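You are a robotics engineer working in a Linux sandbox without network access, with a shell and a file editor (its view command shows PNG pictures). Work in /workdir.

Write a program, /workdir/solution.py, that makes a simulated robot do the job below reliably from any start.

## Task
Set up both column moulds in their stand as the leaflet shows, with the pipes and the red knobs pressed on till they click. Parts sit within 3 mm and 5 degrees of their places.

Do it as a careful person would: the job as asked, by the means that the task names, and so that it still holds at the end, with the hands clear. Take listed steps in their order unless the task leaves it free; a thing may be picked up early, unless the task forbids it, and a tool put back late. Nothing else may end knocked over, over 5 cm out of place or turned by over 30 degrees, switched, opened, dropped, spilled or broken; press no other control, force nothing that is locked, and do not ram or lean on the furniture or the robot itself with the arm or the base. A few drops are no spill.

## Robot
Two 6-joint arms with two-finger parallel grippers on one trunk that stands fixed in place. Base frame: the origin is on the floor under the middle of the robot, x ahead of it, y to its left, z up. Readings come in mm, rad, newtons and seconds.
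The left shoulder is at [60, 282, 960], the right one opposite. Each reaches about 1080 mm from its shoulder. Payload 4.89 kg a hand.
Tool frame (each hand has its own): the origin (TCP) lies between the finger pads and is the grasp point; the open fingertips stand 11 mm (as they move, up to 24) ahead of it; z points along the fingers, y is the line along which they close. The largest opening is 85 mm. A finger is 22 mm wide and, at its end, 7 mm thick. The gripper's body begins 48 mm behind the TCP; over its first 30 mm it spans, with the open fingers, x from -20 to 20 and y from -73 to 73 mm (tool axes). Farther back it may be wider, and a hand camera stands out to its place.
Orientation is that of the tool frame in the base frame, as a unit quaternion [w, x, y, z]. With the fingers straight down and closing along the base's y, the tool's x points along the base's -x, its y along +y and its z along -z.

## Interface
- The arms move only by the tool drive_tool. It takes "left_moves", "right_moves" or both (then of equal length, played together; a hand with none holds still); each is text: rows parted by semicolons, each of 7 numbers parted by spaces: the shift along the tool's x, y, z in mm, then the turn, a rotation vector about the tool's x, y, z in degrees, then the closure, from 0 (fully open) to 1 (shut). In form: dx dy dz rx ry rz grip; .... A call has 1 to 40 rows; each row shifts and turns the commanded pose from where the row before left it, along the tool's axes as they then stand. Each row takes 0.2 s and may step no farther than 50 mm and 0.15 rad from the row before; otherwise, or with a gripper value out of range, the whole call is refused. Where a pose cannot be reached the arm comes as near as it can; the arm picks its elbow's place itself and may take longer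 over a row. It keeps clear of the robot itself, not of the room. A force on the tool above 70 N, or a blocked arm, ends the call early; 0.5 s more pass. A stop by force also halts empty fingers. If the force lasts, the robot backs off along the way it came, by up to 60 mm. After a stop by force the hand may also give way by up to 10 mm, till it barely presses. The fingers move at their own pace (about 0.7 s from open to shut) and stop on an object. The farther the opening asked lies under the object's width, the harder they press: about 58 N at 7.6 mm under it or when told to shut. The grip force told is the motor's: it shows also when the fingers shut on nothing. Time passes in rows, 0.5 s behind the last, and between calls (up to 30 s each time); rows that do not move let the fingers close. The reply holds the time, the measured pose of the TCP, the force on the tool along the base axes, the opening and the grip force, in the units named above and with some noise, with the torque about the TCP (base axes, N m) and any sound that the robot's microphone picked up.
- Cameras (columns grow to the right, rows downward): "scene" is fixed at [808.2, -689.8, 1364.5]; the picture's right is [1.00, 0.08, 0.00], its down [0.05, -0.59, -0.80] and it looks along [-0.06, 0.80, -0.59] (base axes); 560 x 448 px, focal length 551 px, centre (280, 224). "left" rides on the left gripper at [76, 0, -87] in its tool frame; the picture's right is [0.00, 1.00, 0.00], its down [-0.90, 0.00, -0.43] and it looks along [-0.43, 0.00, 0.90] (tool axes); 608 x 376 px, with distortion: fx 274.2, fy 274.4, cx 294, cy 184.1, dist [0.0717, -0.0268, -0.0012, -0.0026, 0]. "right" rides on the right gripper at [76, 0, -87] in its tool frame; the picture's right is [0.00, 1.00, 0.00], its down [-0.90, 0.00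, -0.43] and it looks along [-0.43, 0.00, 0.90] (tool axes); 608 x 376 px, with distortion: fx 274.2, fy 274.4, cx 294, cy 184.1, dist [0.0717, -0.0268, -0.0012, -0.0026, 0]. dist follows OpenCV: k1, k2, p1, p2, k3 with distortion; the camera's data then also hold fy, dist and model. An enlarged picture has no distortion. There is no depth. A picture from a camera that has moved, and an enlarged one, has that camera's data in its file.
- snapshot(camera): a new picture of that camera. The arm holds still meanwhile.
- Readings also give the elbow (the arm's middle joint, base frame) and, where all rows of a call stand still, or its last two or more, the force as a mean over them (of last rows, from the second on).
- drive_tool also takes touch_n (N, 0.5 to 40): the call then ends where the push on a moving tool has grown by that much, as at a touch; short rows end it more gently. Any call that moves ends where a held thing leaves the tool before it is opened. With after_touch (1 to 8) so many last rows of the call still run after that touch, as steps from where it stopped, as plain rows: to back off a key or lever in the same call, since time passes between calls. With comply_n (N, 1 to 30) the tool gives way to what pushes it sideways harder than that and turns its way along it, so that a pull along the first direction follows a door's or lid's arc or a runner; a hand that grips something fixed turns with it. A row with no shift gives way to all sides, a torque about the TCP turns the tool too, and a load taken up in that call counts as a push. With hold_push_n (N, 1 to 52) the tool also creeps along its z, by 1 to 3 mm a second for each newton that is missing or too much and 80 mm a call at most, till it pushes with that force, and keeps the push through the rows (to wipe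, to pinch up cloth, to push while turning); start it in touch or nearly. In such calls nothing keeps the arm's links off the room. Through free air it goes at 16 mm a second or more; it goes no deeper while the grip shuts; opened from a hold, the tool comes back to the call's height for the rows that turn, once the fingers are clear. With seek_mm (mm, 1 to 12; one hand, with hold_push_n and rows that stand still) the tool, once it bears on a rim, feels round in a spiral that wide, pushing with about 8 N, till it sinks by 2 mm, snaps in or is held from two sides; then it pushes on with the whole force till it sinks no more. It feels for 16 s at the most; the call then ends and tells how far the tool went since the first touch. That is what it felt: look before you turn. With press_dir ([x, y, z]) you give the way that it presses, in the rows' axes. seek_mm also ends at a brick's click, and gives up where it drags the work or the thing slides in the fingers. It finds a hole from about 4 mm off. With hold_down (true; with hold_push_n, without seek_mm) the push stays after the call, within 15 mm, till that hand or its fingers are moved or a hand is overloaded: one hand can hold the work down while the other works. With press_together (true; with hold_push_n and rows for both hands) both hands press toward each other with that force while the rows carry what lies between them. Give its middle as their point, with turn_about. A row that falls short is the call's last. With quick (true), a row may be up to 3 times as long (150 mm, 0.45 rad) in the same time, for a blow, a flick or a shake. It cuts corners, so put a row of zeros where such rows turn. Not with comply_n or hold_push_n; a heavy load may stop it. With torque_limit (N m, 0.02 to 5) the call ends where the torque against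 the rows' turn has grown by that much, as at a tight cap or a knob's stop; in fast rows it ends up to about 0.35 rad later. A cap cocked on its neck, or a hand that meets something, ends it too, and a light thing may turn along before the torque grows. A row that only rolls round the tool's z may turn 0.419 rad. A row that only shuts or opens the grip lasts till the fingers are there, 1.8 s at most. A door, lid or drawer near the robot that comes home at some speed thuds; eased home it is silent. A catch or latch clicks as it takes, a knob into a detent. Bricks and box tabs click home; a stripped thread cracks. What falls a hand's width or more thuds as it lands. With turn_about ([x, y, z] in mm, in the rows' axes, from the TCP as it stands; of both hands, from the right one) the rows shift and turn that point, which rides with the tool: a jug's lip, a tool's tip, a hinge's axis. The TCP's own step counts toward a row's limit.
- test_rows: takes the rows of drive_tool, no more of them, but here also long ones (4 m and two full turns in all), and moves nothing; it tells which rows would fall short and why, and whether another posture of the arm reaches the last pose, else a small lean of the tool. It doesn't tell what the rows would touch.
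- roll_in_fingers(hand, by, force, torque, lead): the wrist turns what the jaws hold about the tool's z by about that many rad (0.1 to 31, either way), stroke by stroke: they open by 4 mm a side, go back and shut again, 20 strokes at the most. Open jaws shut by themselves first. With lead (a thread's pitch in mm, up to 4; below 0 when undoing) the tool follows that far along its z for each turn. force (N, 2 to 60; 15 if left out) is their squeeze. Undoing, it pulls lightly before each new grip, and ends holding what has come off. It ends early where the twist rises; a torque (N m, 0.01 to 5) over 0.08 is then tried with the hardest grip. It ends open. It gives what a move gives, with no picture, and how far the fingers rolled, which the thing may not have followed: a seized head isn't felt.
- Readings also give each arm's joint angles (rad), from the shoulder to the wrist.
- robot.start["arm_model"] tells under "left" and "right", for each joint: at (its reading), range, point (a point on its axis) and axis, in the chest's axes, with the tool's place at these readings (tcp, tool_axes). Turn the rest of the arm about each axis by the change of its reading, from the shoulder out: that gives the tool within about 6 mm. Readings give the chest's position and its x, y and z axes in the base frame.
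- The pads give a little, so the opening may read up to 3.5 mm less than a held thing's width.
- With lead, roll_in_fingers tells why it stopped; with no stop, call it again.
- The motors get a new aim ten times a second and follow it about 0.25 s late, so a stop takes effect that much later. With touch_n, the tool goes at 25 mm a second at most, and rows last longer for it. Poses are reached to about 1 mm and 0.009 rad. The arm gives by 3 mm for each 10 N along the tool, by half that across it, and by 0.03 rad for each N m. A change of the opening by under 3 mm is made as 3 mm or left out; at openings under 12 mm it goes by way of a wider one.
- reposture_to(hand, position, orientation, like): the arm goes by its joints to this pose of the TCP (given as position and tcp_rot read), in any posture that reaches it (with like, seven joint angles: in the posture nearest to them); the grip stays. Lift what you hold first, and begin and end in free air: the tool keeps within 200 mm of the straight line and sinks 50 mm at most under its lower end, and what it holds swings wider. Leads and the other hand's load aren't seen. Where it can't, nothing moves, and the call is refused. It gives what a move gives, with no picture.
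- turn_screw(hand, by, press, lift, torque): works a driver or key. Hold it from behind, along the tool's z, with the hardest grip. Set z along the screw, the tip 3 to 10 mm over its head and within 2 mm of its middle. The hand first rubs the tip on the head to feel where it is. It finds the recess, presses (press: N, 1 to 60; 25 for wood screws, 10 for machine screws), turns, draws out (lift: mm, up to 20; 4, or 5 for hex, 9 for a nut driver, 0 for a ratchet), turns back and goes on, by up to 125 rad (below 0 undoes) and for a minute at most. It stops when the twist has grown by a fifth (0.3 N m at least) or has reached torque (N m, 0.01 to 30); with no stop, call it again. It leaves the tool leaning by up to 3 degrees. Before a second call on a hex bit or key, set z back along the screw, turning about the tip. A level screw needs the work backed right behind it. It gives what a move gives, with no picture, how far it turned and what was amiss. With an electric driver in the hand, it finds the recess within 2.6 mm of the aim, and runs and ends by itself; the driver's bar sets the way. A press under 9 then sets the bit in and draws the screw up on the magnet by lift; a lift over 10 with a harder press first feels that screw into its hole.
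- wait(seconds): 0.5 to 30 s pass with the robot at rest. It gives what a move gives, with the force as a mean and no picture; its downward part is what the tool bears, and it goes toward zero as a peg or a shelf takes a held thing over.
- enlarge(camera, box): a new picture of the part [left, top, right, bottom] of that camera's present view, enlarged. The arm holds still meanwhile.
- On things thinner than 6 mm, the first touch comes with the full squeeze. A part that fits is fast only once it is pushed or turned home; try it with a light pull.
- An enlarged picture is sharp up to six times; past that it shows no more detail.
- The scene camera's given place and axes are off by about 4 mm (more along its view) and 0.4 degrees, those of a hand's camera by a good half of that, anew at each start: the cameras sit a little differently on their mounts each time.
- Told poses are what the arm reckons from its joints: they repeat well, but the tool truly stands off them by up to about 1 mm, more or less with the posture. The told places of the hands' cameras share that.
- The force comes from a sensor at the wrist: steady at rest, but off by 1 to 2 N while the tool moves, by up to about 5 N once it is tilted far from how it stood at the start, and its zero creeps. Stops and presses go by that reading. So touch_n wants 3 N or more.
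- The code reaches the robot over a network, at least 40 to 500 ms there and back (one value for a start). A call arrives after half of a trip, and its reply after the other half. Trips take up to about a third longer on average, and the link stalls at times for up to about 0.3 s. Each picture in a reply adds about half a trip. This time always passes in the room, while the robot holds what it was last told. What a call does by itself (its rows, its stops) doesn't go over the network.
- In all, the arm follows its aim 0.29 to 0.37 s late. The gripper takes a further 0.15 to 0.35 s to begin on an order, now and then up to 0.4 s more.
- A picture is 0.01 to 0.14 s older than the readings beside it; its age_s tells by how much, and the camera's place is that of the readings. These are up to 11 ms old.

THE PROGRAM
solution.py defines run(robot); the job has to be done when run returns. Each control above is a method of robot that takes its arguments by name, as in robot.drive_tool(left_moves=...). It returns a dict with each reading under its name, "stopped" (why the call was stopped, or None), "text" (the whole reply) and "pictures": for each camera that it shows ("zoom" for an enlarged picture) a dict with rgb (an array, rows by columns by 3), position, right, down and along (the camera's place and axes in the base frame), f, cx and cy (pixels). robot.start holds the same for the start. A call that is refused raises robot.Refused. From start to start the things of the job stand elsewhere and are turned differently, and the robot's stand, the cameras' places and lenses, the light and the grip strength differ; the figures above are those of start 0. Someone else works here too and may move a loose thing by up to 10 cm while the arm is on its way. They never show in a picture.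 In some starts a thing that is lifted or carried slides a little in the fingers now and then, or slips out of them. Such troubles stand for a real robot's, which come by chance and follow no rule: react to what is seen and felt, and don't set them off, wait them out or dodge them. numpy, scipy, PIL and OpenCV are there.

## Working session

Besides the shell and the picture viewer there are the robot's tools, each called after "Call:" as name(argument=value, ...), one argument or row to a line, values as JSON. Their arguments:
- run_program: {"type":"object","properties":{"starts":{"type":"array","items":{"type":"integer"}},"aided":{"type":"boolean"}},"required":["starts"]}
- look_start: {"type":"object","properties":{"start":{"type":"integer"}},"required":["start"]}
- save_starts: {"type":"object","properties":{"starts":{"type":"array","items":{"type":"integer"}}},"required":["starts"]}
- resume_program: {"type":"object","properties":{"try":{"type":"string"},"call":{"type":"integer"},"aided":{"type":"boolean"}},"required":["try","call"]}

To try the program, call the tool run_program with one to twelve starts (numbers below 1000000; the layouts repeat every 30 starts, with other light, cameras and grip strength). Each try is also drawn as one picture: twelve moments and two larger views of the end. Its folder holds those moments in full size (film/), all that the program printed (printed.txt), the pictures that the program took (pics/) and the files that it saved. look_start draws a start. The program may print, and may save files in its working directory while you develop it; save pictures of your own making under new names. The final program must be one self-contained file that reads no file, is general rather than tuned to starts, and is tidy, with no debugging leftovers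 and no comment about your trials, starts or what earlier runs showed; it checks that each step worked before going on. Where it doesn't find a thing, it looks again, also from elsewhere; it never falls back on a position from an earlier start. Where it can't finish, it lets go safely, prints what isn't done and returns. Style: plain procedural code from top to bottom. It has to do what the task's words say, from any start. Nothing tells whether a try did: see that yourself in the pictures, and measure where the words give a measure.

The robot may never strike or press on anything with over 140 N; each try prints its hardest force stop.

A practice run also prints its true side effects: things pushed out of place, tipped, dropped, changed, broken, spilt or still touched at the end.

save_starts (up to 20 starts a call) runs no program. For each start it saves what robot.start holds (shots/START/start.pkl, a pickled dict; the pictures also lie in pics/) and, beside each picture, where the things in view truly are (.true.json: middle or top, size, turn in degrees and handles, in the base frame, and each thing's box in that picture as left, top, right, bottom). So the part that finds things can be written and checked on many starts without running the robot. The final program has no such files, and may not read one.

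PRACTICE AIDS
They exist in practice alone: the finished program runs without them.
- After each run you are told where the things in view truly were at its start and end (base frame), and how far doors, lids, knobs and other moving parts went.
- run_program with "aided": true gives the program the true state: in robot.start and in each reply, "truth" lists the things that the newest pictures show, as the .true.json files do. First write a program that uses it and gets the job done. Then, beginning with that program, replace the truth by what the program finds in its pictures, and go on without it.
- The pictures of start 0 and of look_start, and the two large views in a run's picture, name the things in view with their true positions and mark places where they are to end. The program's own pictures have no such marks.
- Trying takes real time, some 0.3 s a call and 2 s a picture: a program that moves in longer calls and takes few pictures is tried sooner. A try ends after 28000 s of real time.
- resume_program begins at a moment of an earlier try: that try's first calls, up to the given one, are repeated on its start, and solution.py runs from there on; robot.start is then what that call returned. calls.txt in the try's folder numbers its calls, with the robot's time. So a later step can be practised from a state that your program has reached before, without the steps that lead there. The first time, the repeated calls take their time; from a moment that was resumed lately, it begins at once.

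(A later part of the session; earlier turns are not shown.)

```bash
cd /workdir && cat src/e_job.py
```

```text
# ---------------------------------------------------------------- going and looking

def travel(hand, goal, held=None, but=None):
    path = route(hand, state["aim"][hand], goal, opening(hand), obstacles(but), held)
    return path is not None and reaches(hand, path) and drive(hand, path) is None


def parking(hand):
    return np.array([420.0, SIDE[hand] * 520, PARK_HEIGHT]), fingers_down()


def park(hand):
    if np.linalg.norm(tool(hand)[0] - parking(hand)[0]) > 30 and not travel(hand, parking(hand)):
        rise(hand, PARK_HEIGHT)
        drive(hand, [parking(hand)])


def hands_for(point):
    return sorted(HANDS, key=lambda hand: apart(point, state["shoulder"][hand]))


def views_of(hands, target, distance, asides, radii, yaw=0.0, tilt=0.0, pans=(0,)):
    """Enlarged views of a target, so many mm wide round it, from places side by side."""
    for hand in hands:
        for poses, _ in zip(viewpoints(hand, target, distance, asides, yaw, tilt), range(6)):
            park(OTHER[hand])
            set_opening(hand, FULL_OPENING)
            views = []
            for pose in sorted(poses, key=lambda pose: apart(pose[0], tool(hand)[0])):
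                if not travel(hand, pose):
                    break
                views += [look(hand, target + pan * pose[1][:, 1], radius) for radius in radii for pan in pans]
            else:
                return views
    return []


def remember(kind, found, views):
    """Put newly seen parts on the map, in place of those that are no longer where they were."""
    old = [pose for pose in state["loose"][kind] if not any(overlapping(kind, pose, new) for new in found)]
    old.sort(key=lambda pose: sum(in_sight(view, middle_of(kind, pose)[None])[0] for view in views))
    state["loose"][kind] = (found + old)[:2 - sum(other == kind for other, _ in state["fitted"])]


def cells(views, kind, height, middle, half, cell, clearance):
    """The points of a level plane that look like a kind of surface for so many mm all round."""
    like, eyes, corner = ground_map(views, kind, height, middle, half, cell)
    inner = cv2.distanceTransform(((like > 0.5) & (eyes > 0.5)).astype(np.uint8), cv2.DIST_L2, 3) * cell > clearance
    rows, columns = np.nonzero(inner)
    return corner + cell * np.stack([columns, rows, 0 * rows], 1)


def overview(middle):
    """High views of the table round a point, from both hands."""
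    views = []
    for hand in HANDS:
        own = []
        for ahead, aside in ((-80, 270), (180, 270), (180, 70), (-80, 70)):
            target = middle + [ahead, SIDE[hand] * aside, 0]
            own += views_of([hand], target, 540, [0], [205], pans=(200, -200))
        if own and hand not in state["judged"]:
            state["cast"][hand] = colour_cast(own)
            state["judged"].add(hand)
        views += own
    return views


def touch(hands, point, width, cloud):
    """Lower the fingertips gently onto a point. Returns the hand that touched something, or None."""
    goal = point + tip_lead(width) * UP
    for hand in hands:
        poses = [(goal, fingers_down(yaw)) for yaw in range(0, 360, 15)]
        poses = [pose for pose in poses if not any(blocked(hand, shifted(pose, up * UP), width, cloud, 2.0) for up in (4, 30))]
        for pose in sorted(poses, key=lambda pose: angle(pose[1][:, 0], tool(hand)[1][:, 0]))[:4]:
            park(OTHER[hand])
            if travel(hand, shifted(pose, 40 * UP)):
                set_opening(hand, width)
                settle(hand, shifted(pose, 16 * UP))
                if drive(hand, [shifted(pose, -10 * UP)], step=1.2, touch_n=5):
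                    return hand
                rise(hand, goal[2] + 50)
                return None
    return None


def feel_height():
    """Learn the table's height from a touch on the stand, between its holes."""
    if hand := touch(hands_for(state["stand"][0]), state["stand"][0], 3.0, obstacles()):
        state["stand"] = at_height(state["stand"], tool(hand)[0][2] - tip_lead(3.0))
        rise(hand, tool(hand)[0][2] + 60)
    state["table"] = state["stand"][0][2] - STAND_TOP


def get_bearings():
    """Find the stand, the leaflet and the parts, and learn how the cameras sit."""
    scene = state["robot"].start["pictures"]["scene"]
    middle = scene["position"] + np.asarray(scene["along"]) * (NOMINAL_TABLE - scene["position"][2]) / scene["along"][2]
    views = []
    for shift in ([0, 0, 0], [200, 0, 0], [0, 250, 0], [0, -250, 0]):
        views += overview(np.clip(middle + shift, [360, -250, 0], [750, 250, 2000]))
        state["stand"] = find_stand(views, middle, 600)
        if state["stand"] is not None:
            break
    else:
        return False
    state["leaflet"] = find_leaflet(views)
    for kind in ORDER:
        remember(kind, find_parts(kind, views, state["stand"][0], 640), views)
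    feel_height()
    for hand in HANDS[::-1]:
        own = [view for view in views if view["hand"] == hand]
        own += views_of([hand], state["stand"][0], 330, [-110, 110], [105])
        for yaw, tilt in ((-70, -5), (0, 25), (70, -5)):
            own += views_of([hand], state["stand"][0], 200, [0], [90], yaw, tilt)
        calibrate(hand, own)
    state["mat"] = cells(views, "mat", state["table"], state["stand"][0], 480, 10, 40)
    return True


def floors_near(kind, point):
    """The heights at which a part may have come to rest round a point."""
    ledges = LEDGES[kind] if apart(point, state["stand"][0]) < 220 else ()
    return [state["table"] + BOARD / 2] + [state["stand"][0][2] + ledge for ledge in ledges]


def survey(kind, target):
    """Look closely round a point, bring the map up to date, and return the parts of a kind seen there."""
    close = {"rod": 110, "pipe": 85}.get(kind, RADIUS[kind] + 25)
    views = views_of(hands_for(target), target, 340, [-90, 90], [135, close])
    wanted = []
    if views:
        for other in ORDER[ORDER.index(kind):]:
            found = find_parts(other, views, target, 220, floors_near(kind, target) if other == kind else None)
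            remember(other, found, views)
            wanted += [pose for pose in found if other == kind and any(pose is known for known in state["loose"][kind])]
        state["boards"] = cells(views, "wood", state["table"] + BOARD, target, 110, 4, 0) - 1.0 * UP
    return wanted


def examine(kind, part):
    """A part's pose as close views show it now, or None if it is not near where the map has it."""
    for _ in range(3):
        target = middle_of(kind, part)
        found = survey(kind, target)
        if not found:
            return None
        part = min(found, key=lambda pose: apart(middle_of(kind, pose), target))
        if np.linalg.norm(middle_of(kind, part) - target) < 22:
            break
    return part


def search_table(kind):
    """Look all over the table, outward from where such a part was last known, till one turns up."""
    last = middle_of(kind, state["loose"][kind][0]) if state["loose"][kind] else state["stand"][0]
    spots = [np.array([x, y, state["table"]]) for x in range(280, 1000, 200) for y in range(-520, 700, 240)]
    for spot in [state["stand"][0] + 50 * UP] + sorted(spots, key=lambda spot: apart(spot, last))[:18]:
        views = views_of(hands_for(spot), spot, 440, [-100, 100], [170], RANDOM.uniform(-45, 45))
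        if views and (found := find_parts(kind, views, spot, 280, floors_near(kind, spot))):
            remember(kind, found, views)
            return True
    return False


def track_stand(views, covers):
    """Bring the stand's pose up to date; False if it is not near where it was."""
    pose, support = fit("stand", state["stand"], views, freedom([3, 3, 0.3], [0, 0, 1.5]), 5, covers)
    if support > 0.4:
        state["stand"] = pose
    return support > 0.4


def refind_stand(hands):
    for distance in (440, 560):
        views = views_of(hands, state["stand"][0], distance, [-90, 90], [0.4 * distance])
        pose = find_stand(views, state["stand"][0], 220) if views else None
        if pose is not None:
            flipped = pose[1][:, 0] @ state["stand"][1][:, 0] < 0
            state["stand"] = at_height((pose[0], pose[1] @ spin(180 * flipped)), state["stand"][0][2])
            return True
    return False


def track_part(kind, column, views, covers, play):
    spread = freedom([play, play, 0.3], [0.5, 0.5, 0.1])
    pose, support = fit(kind, fitted(kind, column), views, spread, 3, fitted_parts((kind, column)) + covers)
    if support > 0.4:
        state["fitted"][kind, column] = relative(state["stand"], pose)
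    return support > 0.4


def is_seated(hand, kind, column):
    """Look whether a part sits in its place in a mould, and note it on the map either way."""
    state["fitted"][kind, column] = relative(state["stand"], seat(kind, column))
    for yaw in (0, 60, -60):
        top = seat(kind, column)[0] + (LENGTH[kind] - 10) * UP
        views = views_of([hand, OTHER[hand]], top, 270, [-90, 90], [140, 55], yaw)
        if not views or not track_stand(views[::2], fitted_parts()):
            refind_stand([hand, OTHER[hand]])
            continue
        pose, support = fit(kind, seat(kind, column), views[1::2], freedom([2, 2, 3], [3, 3, 0.1]), 6, fitted_parts((kind, column)))
        off = middle_of(kind, pose) - middle_of(kind, seat(kind, column))
        if support > 0.4 and np.hypot(*off[:2]) < 3.5 and abs(off[2]) < 3 and angle(pose[1][:, 2], UP) < 4:
            state["fitted"][kind, column] = relative(state["stand"], pose)
            if kind == "lid":
                track_part("rod", column, views[1::2], [], 2.0)
            return True
    del state["fitted"][kind, column]
    return False


# ---------------------------------------------------------------- handling

def choose(kind, part, goals, hover, slack):
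    """The best plan for a part that the arm can really follow."""
    for plan, _ in zip(plans(kind, part, goals, hover, slack), range(12)):
        hand, grasp, cloud = plan["hand"], plan["grasp"], obstacles(part, slack)
        before = shifted(grasp, -APPROACH * grasp[1][:, 2])
        there = route(hand, state["aim"][hand], before, plan["width"], obstacles())
        onward = route(hand, grasp, shifted(plan["put"], hover * UP), WIDTH[kind], cloud, (kind, plan["held"]))
        park(OTHER[hand])
        if there and onward and reaches(hand, there + [grasp] + onward + [plan["put"]]):
            return plan
    return None


def holding(hand, kind):
    return WIDTH[kind] - min(4.5, WIDTH[kind] / 2) < opening(hand) < WIDTH[kind] + 3


def back_off(hand, width):
    """Open the fingers and lift them clear of what they held."""
    set_opening(hand, width)
    rise(hand, tool(hand)[0][2] + 70)


def pick(plan):
    hand, kind, part, grasp = plan["hand"], plan["kind"], plan["part"], plan["grasp"]
    if not travel(hand, shifted(grasp, -APPROACH * grasp[1][:, 2])):
        return False
    view = look(hand, middle_of(kind, part), RADIUS[kind] + LENGTH[kind] / 3 + 20)
    seen = fit(kind, part, [view], freedom([3, 3, 0.4], [0.3, 0.3, 0.3]), 6)[0]
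    shift = level(seen[0] - part[0])
    if merit(kind, seen, [view]) < SURE[kind] - 0.1 or np.linalg.norm(shift) > 7:
        return False
    set_opening(hand, plan["width"])
    grasp = shifted(grasp, shift)
    drive(hand, [shifted(grasp, -back * grasp[1][:, 2]) for back in (APPROACH - 5, 0)], step=2, touch_n=6)
    if np.linalg.norm(tool(hand)[0] - grasp[0]) < 3.5:
        set_opening(hand, WIDTH[kind] - 9)
        if holding(hand, kind):
            plan["held"] = relative(tool(hand), chained(grasp, plan["held"]))
            plan["held"][0][1] -= to_base(plan["held"], GRIPS[kind][0][0] * UP)[1]
            state["loose"][kind] = [pose for pose in state["loose"][kind] if pose is not part]
            return True
    back_off(hand, plan["width"])
    return False


def lose(plan):
    """Note that the part is no longer in the hand, but somewhere below it."""
    hand, kind = plan["hand"], plan["kind"]
    below = resting(kind, middle_of(kind, chained(tool(hand), plan["held"])), UP, state["table"])
    state["loose"][kind].insert(0, below)
    back_off(hand, plan["release"])
    return below


def carry(plan):
    """Bring the held part to hover over where it is to be put."""
    hand, kind = plan["hand"], plan["kind"]
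    goal = shifted(plan["put"], plan["hover"] * UP)
    for _ in range(2):
        arrived = travel(hand, goal, (kind, plan["held"]))
        if arrived or not holding(hand, kind):
            break
    return arrived and holding(hand, kind)


def measure_held(plan, views):
    """See how the part lies in the fingers now."""
    hand, kind = plan["hand"], plan["kind"]
    pose, now = chained(tool(hand), plan["held"]), tool(hand)
    spread = freedom([3, 1.2, 4], [0.7, 4, 0.7], now[1])
    for reach, width in ((5, 1), (12, 2.5)):
        seen = fit(kind, pose, views, spread * width, reach)[0]
        if merit(kind, seen, views) > SURE[kind]:
            plan["held"] = relative(now, seen)
            return True
    return False


def upright_at(plan, foot):
    """The tool's pose in which the held part stands upright with its foot at a point."""
    rotation = tool(plan["hand"])[1]
    rotation = swing(rotation @ plan["held"][1][:, 2], UP) @ rotation
    return foot - rotation @ plan["held"][0], rotation


def way_in(kind, column):
    """The points that a part's foot passes, from just over the opening down to a little under its seat."""
    centre = hole(column)
    for under in TAKEN_BY[kind][:1]:
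        centre = to_base(fitted(under, column), LENGTH[under] * UP)
    bottom = level(centre) + seat(kind, column)[0][2] * UP
    points = [bottom + (ENTRY[kind] + 5) * UP, bottom - 3 * UP]
    if kind == "lid":
        tip = to_base(fitted("rod", column), LENGTH["rod"] * UP)
        points = [tip + 5 * UP, tip - 14 * UP] + points
    return points


def insert(plan, column):
    """Lower the hovering part into its mould, after a look at both. True once it is in and let go."""
    hand, kind = plan["hand"], plan["kind"]
    for nudge in ((0, 0), (0, 0), (1.2, 0), (-1.2, 0), (0, 1.2), (0, -1.2)):
        if not carry(plan):
            return False
        part, mouth = chained(tool(hand), plan["held"]), way_in(kind, column)[0]
        wide = look(hand, state["stand"][0], 120)
        close = look(hand, mouth, RADIUS[kind] + 18)
        own = look(hand, to_base(part, min(LENGTH[kind] / 2, 40) * UP), RADIUS[kind] + min(LENGTH[kind] / 4, 20) + 8)
        measure_held(plan, [own])
        covers = [(kind, chained(tool(hand), plan["held"]))]
        seen = [track_stand([wide, close], covers + fitted_parts())]
        seen += [track_part(under, column, [close], covers, 0.8) for under in TAKEN_BY[kind]]
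        if not any(seen):
            return False
        aside = level(tool(hand)[1][:, 1])
        path = [upright_at(plan, foot + nudge[0] * np.cross(aside, UP) + nudge[1] * aside) for foot in way_in(kind, column)]
        drive(hand, [at_height(path[0], tool(hand)[0][2]), shifted(path[0], 10 * UP)], step=20)
        settle(hand, path[0])
        if holding(hand, kind):
            drive(hand, path[1:], step=1.5, touch_n=4)
        if not holding(hand, kind):
            return False
        if tool(hand)[0][2] - path[-1][0][2] - 3 < min(ENTRY[kind] / 2, 12):
            back_off(hand, plan["release"])
            return True
        rise(hand, plan["put"][0][2] + plan["hover"])
    return False


def put_down(plan):
    """Set the hovering part down on the mat."""
    hand, kind = plan["hand"], plan["kind"]
    drive(hand, [shifted(plan["put"], -10 * UP)], step=1.5, touch_n=4)
    state["loose"][kind].insert(0, chained(tool(hand), plan["held"]))
    back_off(hand, plan["release"])


def give_up(plan):
    """Get a part that could not be placed out of the hand: onto free mat, or else straight down."""
    hand, kind = plan["hand"], plan["kind"]
    if not holding(hand, kind):
        return lose(plan)
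    puts = (put for goals in resting_goals(kind) for put in put_plans(hand, kind, plan["held"], goals, 30.0, obstacles()))
    for (plan["put"], plan["release"]), _ in zip(puts, range(6)):
        plan["hover"] = 30.0
        if carry(plan):
            return put_down(plan)
        if not holding(hand, kind):
            return lose(plan)
    plan["put"] = shifted(tool(hand), (state["table"] - lowest(kind, chained(tool(hand), plan["held"]))) * UP)
    return put_down(plan)


def press(hand, kind, column, forces):
    """Push a part home with the fingertips on its top, harder each time, till a click is heard."""
    heard, cloud = state["clicks"], obstacles()
    top = level(way_in(kind, column)[-1]) + (seat(kind, column)[0][2] + LENGTH[kind]) * UP
    state["fitted"][kind, column] = relative(state["stand"], seat(kind, column))
    if hand := touch([hand, OTHER[hand]], top, {"cup": 49.0, "pipe": 41.0, "lid": 42.0, "knob": 3.0}[kind], cloud):
        for force in forces:
            if state["clicks"] == heard:
                stand_still(hand, 8, hold_push_n=force, hold_down=True)
        state["aim"][hand] = tool(hand)[0], state["aim"][hand][1]
        rise(hand, top[2] + 75)
    del state["fitted"][kind, column]


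def next_plan(kind, column):
    """Look at a loose part of a kind and plan its way: into the mould if a grip allows it, else onto the mat."""
    for part in sorted(state["loose"][kind], key=lambda part: ease(kind, part, column)):
        part = examine(kind, part)
        if part is None:
            continue
        for slack in (0.0, 5.0):
            if plan := choose(kind, part, [seat(kind, column)], hover_height(kind), slack):
                return plan, True
            for goals in resting_goals(kind):
                if plan := choose(kind, part, goals, 30.0, slack):
                    return plan, False
    return None, False


def ease(kind, part, column):
    return next(plans(kind, part, [seat(kind, column)], hover_height(kind), 0.0), {"cost": 99.0})["cost"]


def secure(hand, kind, column, heard):
    """Press home a part that has been put in, and see that it is seated; if not, it counts as loose again."""
    for again in (False, True):
        if kind in CLICKING and state["clicks"] == heard:
            press(hand, kind, column, PRESS_FORCES)
        elif again and kind != "rod":
            press(hand, kind, column, PRESS_FORCES[:1])
        if is_seated(hand, kind, column):
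            if kind not in CLICKING or state["clicks"] > heard:
                return
            if again:
                return state["silent"].append((kind, column))
            del state["fitted"][kind, column]
    state["loose"][kind].insert(0, seat(kind, column))


def fit_one(kind, column):
    """One try at getting a part into a mould, or a step toward that. False where no way is left."""
    plan, direct = next_plan(kind, column)
    if plan is None:
        return search_table(kind)
    if not pick(plan):
        return True
    hand, heard = plan["hand"], state["clicks"]
    if direct and insert(plan, column):
        secure(hand, kind, column, heard)
    elif not direct and carry(plan):
        put_down(plan)
    elif holding(hand, kind):
        give_up(plan)
        refind_stand(hands_for(state["stand"][0]))
    else:
        below = lose(plan)
        for column in lacking(kind):
            if apart(below[0], hole(column)) < 90 and is_seated(hand, kind, column):
                state["loose"][kind] = [pose for pose in state["loose"][kind] if pose is not below]
                del state["fitted"][kind, column]
                secure(hand, kind, column, heard)
                break
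    return True


def teeters(pipe):
    """Whether a pipe lies with its middle at a board's edge, from where it could roll away."""
    middle = middle_of("pipe", pipe)
    if abs(pipe[1][2, 2]) > 0.5 or middle[2] < state["table"] + RADIUS["pipe"] + 3 or len(state["boards"]) < 3:
        return False
    board = cv2.convexHull(state["boards"][:, :2].astype(np.float32))
    return cv2.pointPolygonTest(board, (float(middle[0]), float(middle[1])), True) < 6


def steady_pipes():
    """Stand a teetering pipe up on the mat before the work begins beside it."""
    for pipe in list(state["loose"]["pipe"]):
        pipe = examine("pipe", pipe)
        if pipe is not None and teeters(pipe):
            plan = next(filter(None, (choose("pipe", pipe, goals, 30.0, 0.0) for goals in resting_goals("pipe"))), None)
            if plan and pick(plan):
                put_down(plan) if carry(plan) else give_up(plan)


def fit_both(kind):
    for _ in range(20):
        if not lacking(kind) or not fit_one(kind, lacking(kind)[0]):
            break
    return not lacking(kind)


def run(robot):
    state.update(robot=robot, reading=robot.start, clicks=0, table=NOMINAL_TABLE, stand=None, leaflet=None, fitted={},
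                 loose={kind: [] for kind in ORDER}, boards=np.zeros((0, 3)), judged=set(), silent=[])
    state["turns"] = {(around, slant): fingers_down(around, slant) for around in range(0, 360, 15) for slant in range(-140, 141, 5)}
    for key in ("aim", "asked", "cast", "mount", "shoulder"):
        state[key] = {}
    for hand in HANDS:
        state["aim"][hand], state["asked"][hand] = tool(hand), FULL_OPENING
        state["cast"][hand], state["mount"][hand] = 0.0, np.zeros(6)
        state["shoulder"][hand] = np.add(robot.start["chest position"], robot.start["arm_model"][hand]["point"][0])
        rise(hand, PARK_HEIGHT)
    for hand in HANDS:
        park(hand)

    if not get_bearings():
        print("Not done: the stand was not found, so no part is fitted.")
    else:
        steady_pipes()
        if all(fit_both(kind) for kind in ORDER):
            print("Both moulds are set up.")
        else:
            print("Not done:", ", ".join(f"{kind} of mould {column + 1}" for kind in ORDER for column in lacking(kind)))
    for kind, column in state["silent"]:
        print(f"Not sure: the {kind} of mould {column + 1} is in place and was pressed, but no click was heard.")
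    for hand in HANDS:
        park(hand)
```

```bash
cd /workdir && cat src/c_vision.py
```

```text
# ---------------------------------------------------------------- pictures

def make_view(hand, picture):
    axes = np.array([picture["right"], picture["down"], picture["along"]], float)
    return {"hand": hand, "rgb": np.asarray(picture["rgb"], np.float32), "at": np.array(picture["position"], float),
            "axes": Rotation.from_matrix(axes).as_matrix(), "f": picture["f"],
            "centre": np.array([picture["cx"], picture["cy"]]), "tool": tool(hand), "opening": opening(hand)}


def look(hand, point, radius):
    """An enlarged view from the hand's camera that shows so many mm above and below a point."""
    lens = state["robot"].start["pictures"][hand]
    height, width = lens["rgb"].shape[:2]
    x, y, z = CAMERA_AXES @ (to_local(tool(hand), point) - CAMERA_AT)
    scale = lens["f"] / max(z, 40.0)
    half = np.array([width / height, 1.0]) * np.clip(radius * scale, height / 12, height / 2)
    middle = np.clip([lens["cx"] + x * scale, lens["cy"] + y * scale], half, [width, height] - half)
    box = [int(round(edge)) for edge in (*(middle - half), *(middle + half))]
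    return make_view(hand, note(state["robot"].enlarge(camera=hand, box=box))["pictures"]["zoom"])


def camera(view):
    """The camera's place and axes, corrected for how it really sits on the hand."""
    mount = state["mount"][view["hand"]]
    return view["at"] + mount[:3] @ view["axes"], turn(mount[3:]) @ view["axes"]


def project(view, points):
    eye, axes = camera(view)
    local = (points - eye) @ axes.T
    depth = np.maximum(local[..., 2], 1e-3)
    return view["centre"] + view["f"] * local[..., :2] / depth[..., None], depth


def tints(rgb):
    logs = np.log(cv2.GaussianBlur(rgb, (0, 0), 0.7) + 20)
    return logs[..., 0] - logs[..., 2], logs[..., 1] - (logs[..., 0] + logs[..., 2]) / 2


def colour_cast(views):
    """How much too warm a camera's pictures are, judged by the blue mat."""
    warm = np.concatenate([tints(view["rgb"])[0][view["rgb"].max(2) < 235] for view in views])
    return float(np.median(warm[warm < -0.1]) + 0.30) if np.mean(warm < -0.1) > 0.05 else 0.0


def likeness(view, kind):
    """How much each pixel looks like a kind of thing, from 0 to 1."""
    if kind not in view:
        warm, green = tints(view["rgb"])
        bright = cv2.GaussianBlur(view["rgb"].mean(2), (0, 0), 0.7)
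        warm = warm - state["cast"][view["hand"]] * ramp(bright, 255, 230) * ramp(bright, 0, 60)
        plain = ramp(np.abs(green - 0.02), 0.13, 0.08)
        grey = plain * ramp(np.abs(warm), 0.17, 0.08)
        view[kind] = {
            "mat": lambda: plain * ramp(warm, -0.06, -0.15),
            "wood": lambda: plain * ramp(warm, 0.08, 0.2),
            "stand": lambda: plain * ramp(warm, 0.12, 0.32),
            "cup": lambda: np.maximum(grey * ramp(bright, 190, 130), ramp(bright, 35, 20)),
            "pipe": lambda: grey * ramp(bright, 30, 110),
            "leaflet": lambda: grey * ramp(bright, 80, 140),
            "rod": lambda: ramp(green, -0.06, -0.2) * ramp(warm + green, 0.0, -0.12),
            "lid": lambda: ramp(green - 0.06 * warm, 0.05, 0.12) * ramp(warm, 0.05, 0.15),
            "knob": lambda: ramp(green, -0.03, -0.1) * ramp(warm + green, 0.0, 0.1),
        }[kind]().astype(np.float32)
    return view[kind]


def slab(start, way, low, high):
    """Where rays enter and leave the space between two parallel planes, as shares of their length."""
    way = np.where(np.abs(way) < 1e-9, 1e-9, way)
    a, b = (low - start) / way, (high - start) / way
    return np.minimum(a, b), np.maximum(a, b)


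def behind_part(kind, pose, points, eye):
    start = to_local(pose, points)
    way = to_local(pose, eye) - start
    a, b = (way[:, :2] ** 2).sum(1) + 1e-9, (way[:, :2] * start[:, :2]).sum(1)
    covered = np.zeros(len(points), bool)
    for radius, low, high in CORES[kind]:
        square = b ** 2 - a * ((start[:, :2] ** 2).sum(1) - (radius - 0.3) ** 2)
        root = np.sqrt(np.maximum(square, 0))
        enter, leave = slab(start[:, 2], way[:, 2], low + 0.2, high - 0.2)
        covered |= np.maximum(np.maximum(enter, (-b - root) / a), 0) < np.minimum(np.minimum(leave, (-b + root) / a), 1)
    return covered


def leaflet_face(pose):
    rotation = pose[1] @ turn([0, -np.radians(LEAFLET_SLOPE), 0])
    return pose[0] + LEAFLET_HALF[0] * rotation[:, 0], rotation


def behind_hand_or_leaflet(view, points):
    eye = camera(view)[0]
    boxes = gripper_boxes(view["opening"])[:9]
    start = to_local(view["tool"], eye)
    way = (to_local(view["tool"], points) - start)[:, None]
    enter, leave = slab(start, way, boxes[:, 0] - [2, 0, 2], boxes[:, 1] + [2, 0, 2])
    covered = (np.maximum(enter.max(2), 0) < np.minimum(leave.min(2), 1)).any(1)
    if state["leaflet"] is not None:
        face, half = leaflet_face(state["leaflet"]), np.array([*LEAFLET_HALF, 0]) + [5, 5, 2]
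        start = to_local(face, eye)
        enter, leave = slab(start, to_local(face, points) - start, -half, half)
        covered |= np.maximum(enter.max(1), 0) < np.minimum(leave.min(1), 1)
    return covered


def in_sight(view, points, margin=4):
    pixels, depth = project(view, points)
    size = np.array(view["rgb"].shape[1::-1])
    return (pixels >= margin).all(1) & (pixels < size - margin).all(1) & (depth > 20) & ~behind_hand_or_leaflet(view, points)


# ---------------------------------------------------------------- outlines and their fit

def part_outline(kind, pose, eye):
    """A round part's edges as seen from an eye: points, tangents, outward ways, which are silhouette."""
    local_eye = to_local(pose, eye)
    frame = pose[0], pose[1] @ spin(heading_of(local_eye))
    away, above = np.hypot(*local_eye[:2]) + 1e-6, local_eye[2]
    profile = np.array(PROFILE[kind], float)
    normals = unit(np.diff(profile, axis=0)[:, ::-1] * [1, -1])
    pieces = []

    def add(points, tangents, outward, silhouette):
        pieces.append(np.column_stack(np.broadcast_arrays(*points.T, *tangents.T, *outward.T, silhouette)))

    for k in range(1, len(profile) - 1):
        (radius, height), before, after = profile[k], normals[k - 1], normals[k]
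        if before[0] * after[1] - before[1] * after[0] > 0:
            ring = circle(1.0, int(np.clip(radius * 2.4, 24, 60)))
            facing = [n[0] * (away * ring[:, 0] - radius) + n[1] * (above - height) > 0 for n in (before, after)]
            rim = facing[0] != facing[1]
            shown = rim | (facing[0] & (before @ after < 0.5))
            hidden_face = np.where(facing[0][:, None], after, before)
            outward = ring * hidden_face[:, :1] + UP * hidden_face[:, 1:]
            add((radius * ring + height * UP)[shown], np.cross(UP, ring)[shown], outward[shown], rim[shown])
        if after[0] > 0.1 and abs(limb := (radius + after[1] / after[0] * (height - above)) / away) < 1:
            run = profile[k + 1] - profile[k]
            count = int(np.hypot(*run) / 3)
            spots = profile[k] + np.outer((np.arange(count) + 0.5) / max(count, 1), run)
            for side in (1, -1):
                way = np.array([limb, side * np.sqrt(1 - limb ** 2), 0])
                add(spots[:, :1] * way + spots[:, 1:] * UP, run[0] * way + run[1] * UP, way, True)
    outer = sum(len(piece) for piece in pieces)
    for radius, height, steepness in RINGS[kind]:
        if (above - height) / steepness > away:
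            ring = circle(1.0, int(np.clip(radius * 2.4, 20, 60)))
            add(radius * ring + height * UP, np.cross(UP, ring), ring, False)
    table = np.vstack(pieces)
    points = to_base(frame, table[:, :3])
    shown = ~behind_part(kind, pose, points, eye) | (np.arange(len(table)) >= outer)
    return points[shown], table[shown, 3:6] @ frame[1].T, table[shown, 6:9] @ frame[1].T, table[shown, 9] > 0


def flat_outline(kind, pose):
    """The same for the stand's top with its holes, and for the leaflet's face."""
    points, outward, half = [], [], STAND_HALF
    if kind == "stand":
        points += [circle(HOLE_RADIUS, 60) + [side * HOLE_APART / 2, 0, 0] for side in (1, -1)]
        outward += [-circle(1.0, 60)] * 2
    else:
        pose, half = leaflet_face(pose), LEAFLET_HALF
    for way in circle(1.0, 4):
        points.append((way + np.outer(np.linspace(-0.9, 0.9, 20), np.cross(UP, way))) * [*half, 0])
        outward.append(np.tile(way, (20, 1)))
    outward = np.vstack(outward) @ pose[1].T
    return to_base(pose, np.vstack(points)), np.cross(pose[1][:, 2], outward), outward, np.ones(len(outward), bool)


def edge_lines(kind, pose, view, reach, covers):
    """Short lines across a thing's expected edges, and the picture's colours along them."""
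    eye, axes = camera(view)
    points, tangents, outward, silhouette = part_outline(kind, pose, eye) if kind in ORDER else flat_outline(kind, pose)
    shown = in_sight(view, points) & (points[:, 2] > state["table"] - 12)
    for cover in covers:
        shown &= ~behind_part(*cover, points, eye)
    if not shown.any():
        return None
    points, silhouette = points[shown], silhouette[shown]
    across = unit(np.cross(tangents[shown], points - eye))
    across *= np.where((across * outward[shown]).sum(1) < 0, -1, 1)[:, None]
    pixel = np.linalg.norm(points - eye, axis=1).mean() / view["f"]
    step = max(reach, 5 * pixel) / SAMPLES
    offsets = step * np.arange(-SAMPLES, SAMPLES + 1)
    grid = project(view, points[:, None] + offsets[:, None] * across[:, None])[0].astype(np.float32)
    colours, like = (cv2.remap(image, grid[..., 0], grid[..., 1], cv2.INTER_LINEAR, borderMode=cv2.BORDER_REPLICATE)
                     for image in (view["rgb"], likeness(view, kind)))
    if kind == "rod":
        silhouette = silhouette & (to_local(pose, points)[:, 2] < 3.1)
    return {"points": points, "across": across, "silhouette": silhouette, "colours": colours, "like": like,
            "step": np.full(len(points), step), "pixel": np.full(len(points), pixel)}


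def gather_lines(kind, pose, views, reach, covers=()):
    found = [lines for view in views if (lines := edge_lines(kind, pose, view, reach, covers))]
    return {key: np.concatenate([lines[key] for lines in found]) for key in found[0]} if found else None


def responses(lines):
    """Along each line: how much the thing's colour ends there, and how sharply any colour changes."""
    like, colours = lines["like"], lines["colours"]
    ends = -cv2.filter2D(like, -1, np.sign(np.arange(-4, 5, dtype=np.float32))[None] / 4, borderType=cv2.BORDER_REPLICATE)
    change = cv2.filter2D(colours, -1, np.array([[-1, -1.5, 0, 1.5, 1]], np.float32) / 2.5, borderType=cv2.BORDER_REPLICATE)
    change = np.linalg.norm(change, axis=2) / (colours.mean((1, 2)) + 40)[:, None]
    return ends * lines["silhouette"][:, None], change


def nearest_edges(lines, expected, width):
    """For each line the place in mm and the strength, 0 to 1, of the edge that fits best."""
    ends, change = responses(lines)
    left, middle, right = change[:, :-2], change[:, 1:-1], change[:, 2:]
    peak = (middle >= left) & (middle > right)
    finer = np.where(peak, (left - right) / np.minimum(2 * (left + right - 2 * middle), -1e-9), 0)
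    places = (np.arange(1 - SAMPLES, SAMPLES) + finer) * lines["step"][:, None]
    strength = peak * middle ** 2 / (middle ** 2 + 0.12 ** 2) * ramp(middle / (change.max(1, keepdims=True) + 1e-9), 0.1, 0.5)
    strength *= ramp(ends[:, 1:-1], -0.6, -0.1)
    best = (strength * np.exp(-0.5 * ((places - expected[:, None]) / width[:, None]) ** 2)).argmax(1)
    rows = np.arange(len(best))
    return places[rows, best], strength[rows, best]


def middle_of(kind, pose):
    return to_base(pose, UP * LENGTH.get(kind, 0) / 2)


def moved(kind, pose, change):
    middle, rotation = middle_of(kind, pose), turn(change[3:])
    return middle + change[:3] + rotation @ (pose[0] - middle), rotation @ pose[1]


def freedom(shift, degrees, axes=np.eye(3)):
    """How far a pose may be off along and about three axes, as the columns of a 6 x 6 matrix."""
    return np.kron(np.eye(2), axes) * np.concatenate([np.broadcast_to(shift, 3), np.radians(np.broadcast_to(degrees, 3))])


def leverage(kind, pose, lines, spread):
    return np.hstack([lines["across"], np.cross(lines["points"] - middle_of(kind, pose), lines["across"])]) @ spread


def search(kind, pose, views, spread, stages, covers=()):
    """Move a pose, by sampling, to where its outline bounds the thing's colour and lies on edges."""
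    total, score = np.zeros(6), -1.0
    for reach in stages:
        now = moved(kind, pose, spread @ total)
        lines = gather_lines(kind, now, views, reach, covers)
        if lines is None or len(lines["step"]) < 20:
            return pose, -1.0
        lines = {key: value[::1 + len(value) // 260] for key, value in lines.items()}
        ends, change = responses(lines)
        table = ends * min(reach / 8, 1) + 0.5 * change ** 2 / (change ** 2 + 0.25 ** 2)
        table[:, [0, -1]] = 0
        table = (table - 0.15 * ~lines["silhouette"][:, None]) / max(lines["silhouette"].mean(), 0.5)
        lever = leverage(kind, now, lines, spread) / lines["step"][:, None]
        mean = np.zeros(6)
        root = np.linalg.cholesky(np.linalg.inv(np.eye(6) + lever.T @ lever / len(lever) / (0.25 * SAMPLES) ** 2))
        for _ in range(5):
            tries = np.vstack([mean, mean + RANDOM.standard_normal((120, 6)) @ root.T])
            places = np.clip(tries @ lever.T + SAMPLES + 0.5, 0, 2 * SAMPLES).astype(int)
            scores = table[np.arange(len(table)), places].mean(1) - 0.008 * ((total + tries) ** 2).sum(1)
            elite = tries[np.argsort(-scores)[:15]]
            mean, score = elite.mean(0), scores.max()
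            root = np.linalg.cholesky(0.7 * np.cov(elite.T) + 0.3 * root @ root.T + 1e-10 * np.eye(6))
        total = total + mean
    return moved(kind, pose, spread @ total), float(score)


def polish(kind, pose, views, spread, covers=()):
    """Least squares on the edges next to a pose's outline. Also gives the share of it that lies on edges."""
    total, support = np.zeros(6), 0.0
    for width in (2.0, 1.2, 0.8):
        now = moved(kind, pose, spread @ total)
        lines = gather_lines(kind, now, views, 2.5, covers)
        if lines is None or len(lines["step"]) < 20:
            return pose, 0.0
        lever, noise = leverage(kind, now, lines, spread), np.maximum(0.7 * lines["pixel"], 0.3)
        change = np.zeros(6)
        for _ in range(3):
            places, strength = nearest_edges(lines, lever @ change, 1.5 * width * noise)
            weight = strength / (1 + ((places - lever @ change) / (width * noise)) ** 2) ** 2 / noise ** 2 / 8
            change = np.linalg.solve(np.eye(6) + (lever.T * weight) @ lever, (lever.T * weight) @ places - total)
        support = float(np.mean(strength * np.exp(-0.5 * ((places - lever @ change) / (1.5 * noise)) ** 2)))
        total = total + change
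    return moved(kind, pose, spread @ total), support


def fit(kind, pose, views, spread, reach, covers=()):
    """A thing's pose near a guess that is up to `reach` mm off, and how well the views bear it out."""
    stages = [r for r in (24, 14, 14, 8, 4, 2.5) if r <= max(2 * reach, 4)]
    return polish(kind, search(kind, pose, views, spread, stages, covers)[0], views, spread, covers)


# ---------------------------------------------------------------- finding things

def ground_map(views, kind, height, middle, half, cell):
    """A kind's likeness on a level plane (rows along y), and how many eyes see each cell."""
    count = int(2 * half / cell) + 1
    corner = np.array([middle[0] - half, middle[1] - half, height])
    total, seen, eyes = np.zeros((count, count), np.float32), np.zeros((count, count), np.float32), {}
    for view in views:
        eye, axes = camera(view)
        lens = np.array([[view["f"], 0, view["centre"][0]], [0, view["f"], view["centre"][1]], [0, 0, 1]])
        warp = lens @ axes @ np.column_stack([[cell, 0, 0], [0, cell, 0], corner - eye])
        if view.get("masked") is not state["leaflet"] or "open" not in view:
            rows, columns = np.mgrid[3:view["rgb"].shape[0]:6, 3:view["rgb"].shape[1]:6]
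            rays = np.stack([columns, rows, 0 * rows + 1], -1).reshape(-1, 3) @ np.linalg.inv(lens).T @ axes
            ends = eye + rays * ((state["table"] - eye[2]) / np.minimum(rays[:, 2], -1e-3))[:, None]
            free = ~behind_hand_or_leaflet(view, ends) & (unit(rays)[:, 2] < -0.4)
            free = cv2.erode(free.reshape(rows.shape).astype(np.float32), np.ones((3, 3)))
            view["open"], view["masked"] = cv2.resize(free, view["rgb"].shape[1::-1]), state["leaflet"]
        like, free = (cv2.warpPerspective(image, warp, (count, count), flags=cv2.INTER_LINEAR | cv2.WARP_INVERSE_MAP)
                      for image in (likeness(view, kind), view["open"]))
        total, seen = total + like * free, seen + free
        key = tuple(np.round(eye / 20))
        eyes[key] = np.maximum(eyes.get(key, 0), free)
    return total / np.maximum(seen, 1e-3), sum(eyes.values()), corner


def matches(views, kind, height, middle, half, cell, shape, size, headings, count):
    """The places and headings where a shape (+1 inside, -1 round it) fits a kind's ground map best."""
    like, eyes, corner = ground_map(views, kind, height, middle, half, cell)
    known = (eyes > 0.5).astype(np.float32)
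    y, x = np.mgrid[-size:size + cell:cell, -size:size + cell:cell]
    best, best_heading = np.full(like.shape, -1.0), np.zeros(like.shape)
    for heading in headings:
        c, s = np.cos(np.radians(heading)), np.sin(np.radians(heading))
        signs, score = shape(c * x + s * y, c * y - s * x), 0
        for sign in (1, -1):
            kernel = (signs == sign) / np.sum(signs == sign)
            score = score + sign * cv2.filter2D(like * known, -1, kernel) / np.maximum(cv2.filter2D(known, -1, kernel), 0.7)
        best_heading[score > best] = heading
        best = np.maximum(best, score)
    best[eyes < 1.5] = -1
    found = []
    for _ in range(count):
        row, column = np.unravel_index(best.argmax(), best.shape)
        found.append((corner + [column * cell, row * cell, 0], best_heading[row, column], best[row, column]))
        cv2.circle(best, (int(column), int(row)), int(24 / cell), -1.0, -1)
    return found


def oblong(x, y, half_x, half_y, band):
    return 2 * ((abs(x) < half_x) & (abs(y) < half_y)) - 1 * ((abs(x) < half_x + band) & (abs(y) < half_y + band))


def stand_shape(x, y):
    return np.where(np.hypot(abs(x) - HOLE_APART / 2, y) < HOLE_RADIUS, -1, oblong(x, y, *STAND_HALF, 8))


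def leaflet_shape(x, y):
    return oblong(x - 25, y, 25, LEAFLET_HALF[1], 22) * (x < 50) * ((x < 25) | (abs(y) < LEAFLET_HALF[1]))


def find_stand(views, middle, half):
    best, best_support = None, 0.45
    for place, heading, score in matches(views, "stand", state["table"] + STAND_TOP, middle, half, 3, stand_shape, 123,
                                         range(0, 180, 5), 3):
        pose, support = fit("stand", (place, spin(heading)), views, freedom([8, 8, 8], [0, 0, 4]), 8)
        if score > 0.4 and support > best_support:
            best, best_support = pose, support
    return best


def find_leaflet(views):
    """The middle of the leaflet's lower edge, with x toward its back; it faces the stand."""
    stand = state["stand"][0]
    for place, heading, score in matches(views, "leaflet", state["table"], stand, 520, 4, leaflet_shape, 240,
                                         range(-90, 91, 3), 4):
        pose = place, spin(heading)
        if score > 0.4 and to_local(pose, stand)[0] < -50:
            fits = [search("leaflet", (to_base(pose, [0, aside, 0]), pose[1]), views, freedom([12, 12, 1], [0, 0, 3]), (36, 20, 10))
                    for aside in (-50, -25, 0, 25, 50)]
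            return max(fits, key=lambda found: found[1])[0]
    return None


def calibrate(hand, views):
    """Adjust the camera's mount and the stand's pose till views from several sides agree."""
    start, numbers = at_height(state["stand"], state["table"] + STAND_TOP), np.zeros(9)
    spread = np.array([2.5, 2.5, 2.5, 0.005, 0.005, 0.005, 20, 20, 0.2])

    def apply(values):
        values = values * spread
        state["mount"][hand] = values[:6]
        return start[0] + [*values[6:8], 0], turn(UP * values[8]) @ start[1]

    sightings = []
    for view in views:
        pose, support = fit("stand", state["stand"], [view], freedom(4, [0.5, 0.5, 2]), 7)
        lines = gather_lines("stand", pose, [view], 2.5)
        if support > 0.4:
            places, strength = nearest_edges(lines, 0 * lines["step"], 0 * lines["step"] + 0.6)
            good = (strength > 0.5) & (abs(places) < 0.8)
            points, across = lines["points"][good], lines["across"][good]
            seen = project(view, points + places[good, None] * across)[0]
            normal = unit(project(view, points + across)[0] - project(view, points)[0])
            sightings.append((view, to_local(pose, points), seen, normal * lines["pixel"][good, None]))

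    def misfit(values):
        pose = apply(values)
        return np.concatenate([values] + [((project(view, to_base(pose, points))[0] - seen) * normal).sum(1) / 1.5
                                          for view, points, seen, normal in sightings])

    if len(sightings) < 3:
        return False
    state["stand"] = apply(least_squares(misfit, numbers).x)
    return True


def lowest(kind, pose):
    profile, axis = np.array(PROFILE[kind]), pose[1][:, 2]
    return pose[0][2] + np.min(profile[:, 1] * axis[2] - profile[:, 0] * np.hypot(*axis[:2]))


def resting(kind, place, axis, floor):
    """A part on a floor with its middle, or a rod with its disc, over a place."""
    pose = level(place - axis * (0 if kind == "rod" else LENGTH[kind] / 2)), swing(UP, axis)
    return at_height(pose, floor - lowest(kind, pose))


def attitudes(kind, heading):
    """The ways a part's axis may point when it is at rest."""
    if kind == "pipe":
        return [UP if heading is None else spin(heading)[:, 0]]
    slopes = {"rod": [-0.12], "knob": [0.1, -0.7, 0.8]}.get(kind, [0.0])
    return [UP] + [-UP] * (kind != "rod") + [unit(way + slope * UP) for way in circle(1.0, 12) for slope in slopes]


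def seeds(kind, views, middle, half, floor):
    """Guesses at parts of a kind: place, heading (of a lying pipe) and score."""
    radius = RADIUS[kind]
    height = floor + {"rod": 4, "pipe": 45}.get(kind, LENGTH[kind] / 2)
    found = [(place, None, score) for place, _, score in matches(
        views, kind, height, middle, half, 2, lambda x, y: 2 * (np.hypot(x, y) < radius) - 1 * (np.hypot(x, y) < radius + 16),
        radius + 17 - (radius + 17) % 2, [0], 4)]
    if kind == "pipe":
        found += matches(views, kind, floor + radius, middle, half, 3, lambda x, y: oblong(x, y, 55, 25, 12), 78,
                         range(0, 180, 10), 4)
    return [seed for seed in found if seed[2] > {"rod": 0.1, "lid": 0.15}.get(kind, 0.25)]


def merit(kind, pose, views, covers=()):
    """About 1 where a pose's outline bounds the part's colour and lies on edges, under 0.4 where not."""
    wide, close = (gather_lines(kind, pose, views, reach, covers) for reach in (8, 2.5))
    if wide is None or wide["silhouette"].sum() < 12:
        return 0.0
    outer, noise = wide["silhouette"], np.maximum(close["pixel"], 0.3 if kind == "knob" else 0.45)
    places, strength = nearest_edges(close, 0 * noise, noise)
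    on_edge = strength * np.exp(-0.5 * (places / noise) ** 2)
    inner = np.sum(on_edge[~outer] - (0.5 if kind == "knob" else 0.3)) / max(outer.sum(), np.sum(~outer))
    return float(0.5 * responses(wide)[0][outer, SAMPLES].mean() + 0.5 * on_edge[outer].mean() + 0.4 * inner)


def shaft_way(disc, views):
    """The direction from a rod's disc in which all views show a thin bar."""
    count = np.arange(24000)
    rising = 1 - 1.45 * (count + 0.5) / len(count)
    around = np.pi * (3 - np.sqrt(5)) * count
    ways = np.column_stack([np.sqrt(1 - rising ** 2) * np.cos(around), np.sqrt(1 - rising ** 2) * np.sin(around), rising])
    ways = ways[disc[2] + ways[:, 2] * LENGTH["rod"] > state["table"] - 4]
    points, scores = disc + ways[:, None] * np.linspace(35, 145, 12)[:, None], []
    for view in views:
        sight = disc - camera(view)[0]
        image = cv2.GaussianBlur(np.log(view["rgb"] + 20), (0, 0), max(view["f"] / np.linalg.norm(sight), 0.6))
        across = unit(np.cross(ways, sight))[:, None]
        grids = [project(view, points + aside * across)[0].astype(np.float32) for aside in (-6, 0, 6)]
        left, middle, right = (cv2.remap(image, grid, None, cv2.INTER_LINEAR) for grid in grids)
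        step = np.minimum(*(np.linalg.norm(middle - side, axis=2) for side in (left, right)))
        scores.append(ramp(step - np.linalg.norm(left - right, axis=2) / 2, 0, 0.25).mean(1))
    return ways[(np.min(scores, 0) + np.mean(scores, 0)).argmax()]


def best_attitude(kind, views, place, heading, floor):
    """The best of several guesses at one part, fitted: (merit, pose)."""
    guesses = [resting(kind, place, axis, floor) for axis in attitudes(kind, heading)]
    spread = freedom([8, 8, 6], [4, 4, 12] if kind == "pipe" and heading is None else 12)
    rough = [search(kind, pose, views, spread, (14, 10)) for pose in (guesses[:1] if kind == "knob" else guesses)]
    best = max(rough, key=lambda found: found[1])[0]
    if kind == "knob":
        starts = [shifted(pose, middle_of(kind, best) - middle_of(kind, pose)) for pose in guesses]
    elif kind == "rod":
        disc, way = to_base(best, 2 * UP), shaft_way(to_base(best, 2 * UP), views)
        starts = [rough[0][0], best, (disc - 2 * way, swing(UP, way))]
    else:
        starts = [pose for pose, _ in rough[:2] + sorted(rough[2:], key=lambda found: -found[1])[:3]]
    plumbed = [moved(kind, pose, np.array([0, 0, 0, *rotvec(swing(pose[1][:, 2], UP * pose[1][2, 2]))]))
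               for pose in starts if abs(pose[1][2, 2]) > 0.95]
    fits = [(-1.0, best)]
    for poses, spread, bonus in ((starts, freedom(2, 15) if kind == "knob" else spread, 0.0), (plumbed, freedom(5, 0.3), 0.02)):
        for pose in poses:
            pose = fit(kind, pose, views, spread, 2 if kind == "knob" else 4)[0]
            if lowest(kind, pose) > state["table"] - 5 and abs(lowest(kind, pose) - floor) < 26:
                fits.append((merit(kind, pose, views) + bonus + 0.03 * (pose[1][2, 2] > 0.8), pose))
    return max(fits, key=lambda found: found[0])


def overlapping(kind, a, b):
    along = np.outer(np.linspace(0.1, 0.9, 9), UP * LENGTH[kind])
    gaps = np.linalg.norm(to_base(a, along)[:, None] - to_base(b, along), axis=2)
    return gaps.min() < (1.5 * RADIUS[kind] if kind != "rod" else 6) or np.linalg.norm(a[0] - b[0]) < RADIUS[kind]


def find_parts(kind, views, middle, half, floors=None):
    """The poses of the loose parts of a kind that the views show at about the floors' heights, the surest first."""
    found = []
    for floor in floors or [state["table"] + BOARD / 2]:
        for place, heading, _ in seeds(kind, views, middle, half, floor):
            sharpest = {}
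            for view in sorted(views, key=lambda view: np.linalg.norm(view["at"] - place) / view["f"]):
                if in_sight(view, place + circle(RADIUS[kind], 6)).mean() > 0.8:
                    sharpest.setdefault(tuple(np.round(view["at"] / 20)), view)
            if len(sharpest) > 1:
                found.append(best_attitude(kind, list(sharpest.values())[:3], place, heading, floor))
    parts, fitted = [], [pose for other, pose in fitted_parts() if other == kind]
    for value, pose in sorted(found, key=lambda part: -part[0]):
        in_hole = any(apart(pose[0], hole(column)) < 20 for column in (0, 1)) and lowest(kind, pose) < state["table"] + 5
        if value > SURE[kind] and not in_hole and not any(overlapping(kind, pose, other) for other in parts + fitted):
            parts.append(pose)
    return parts
```

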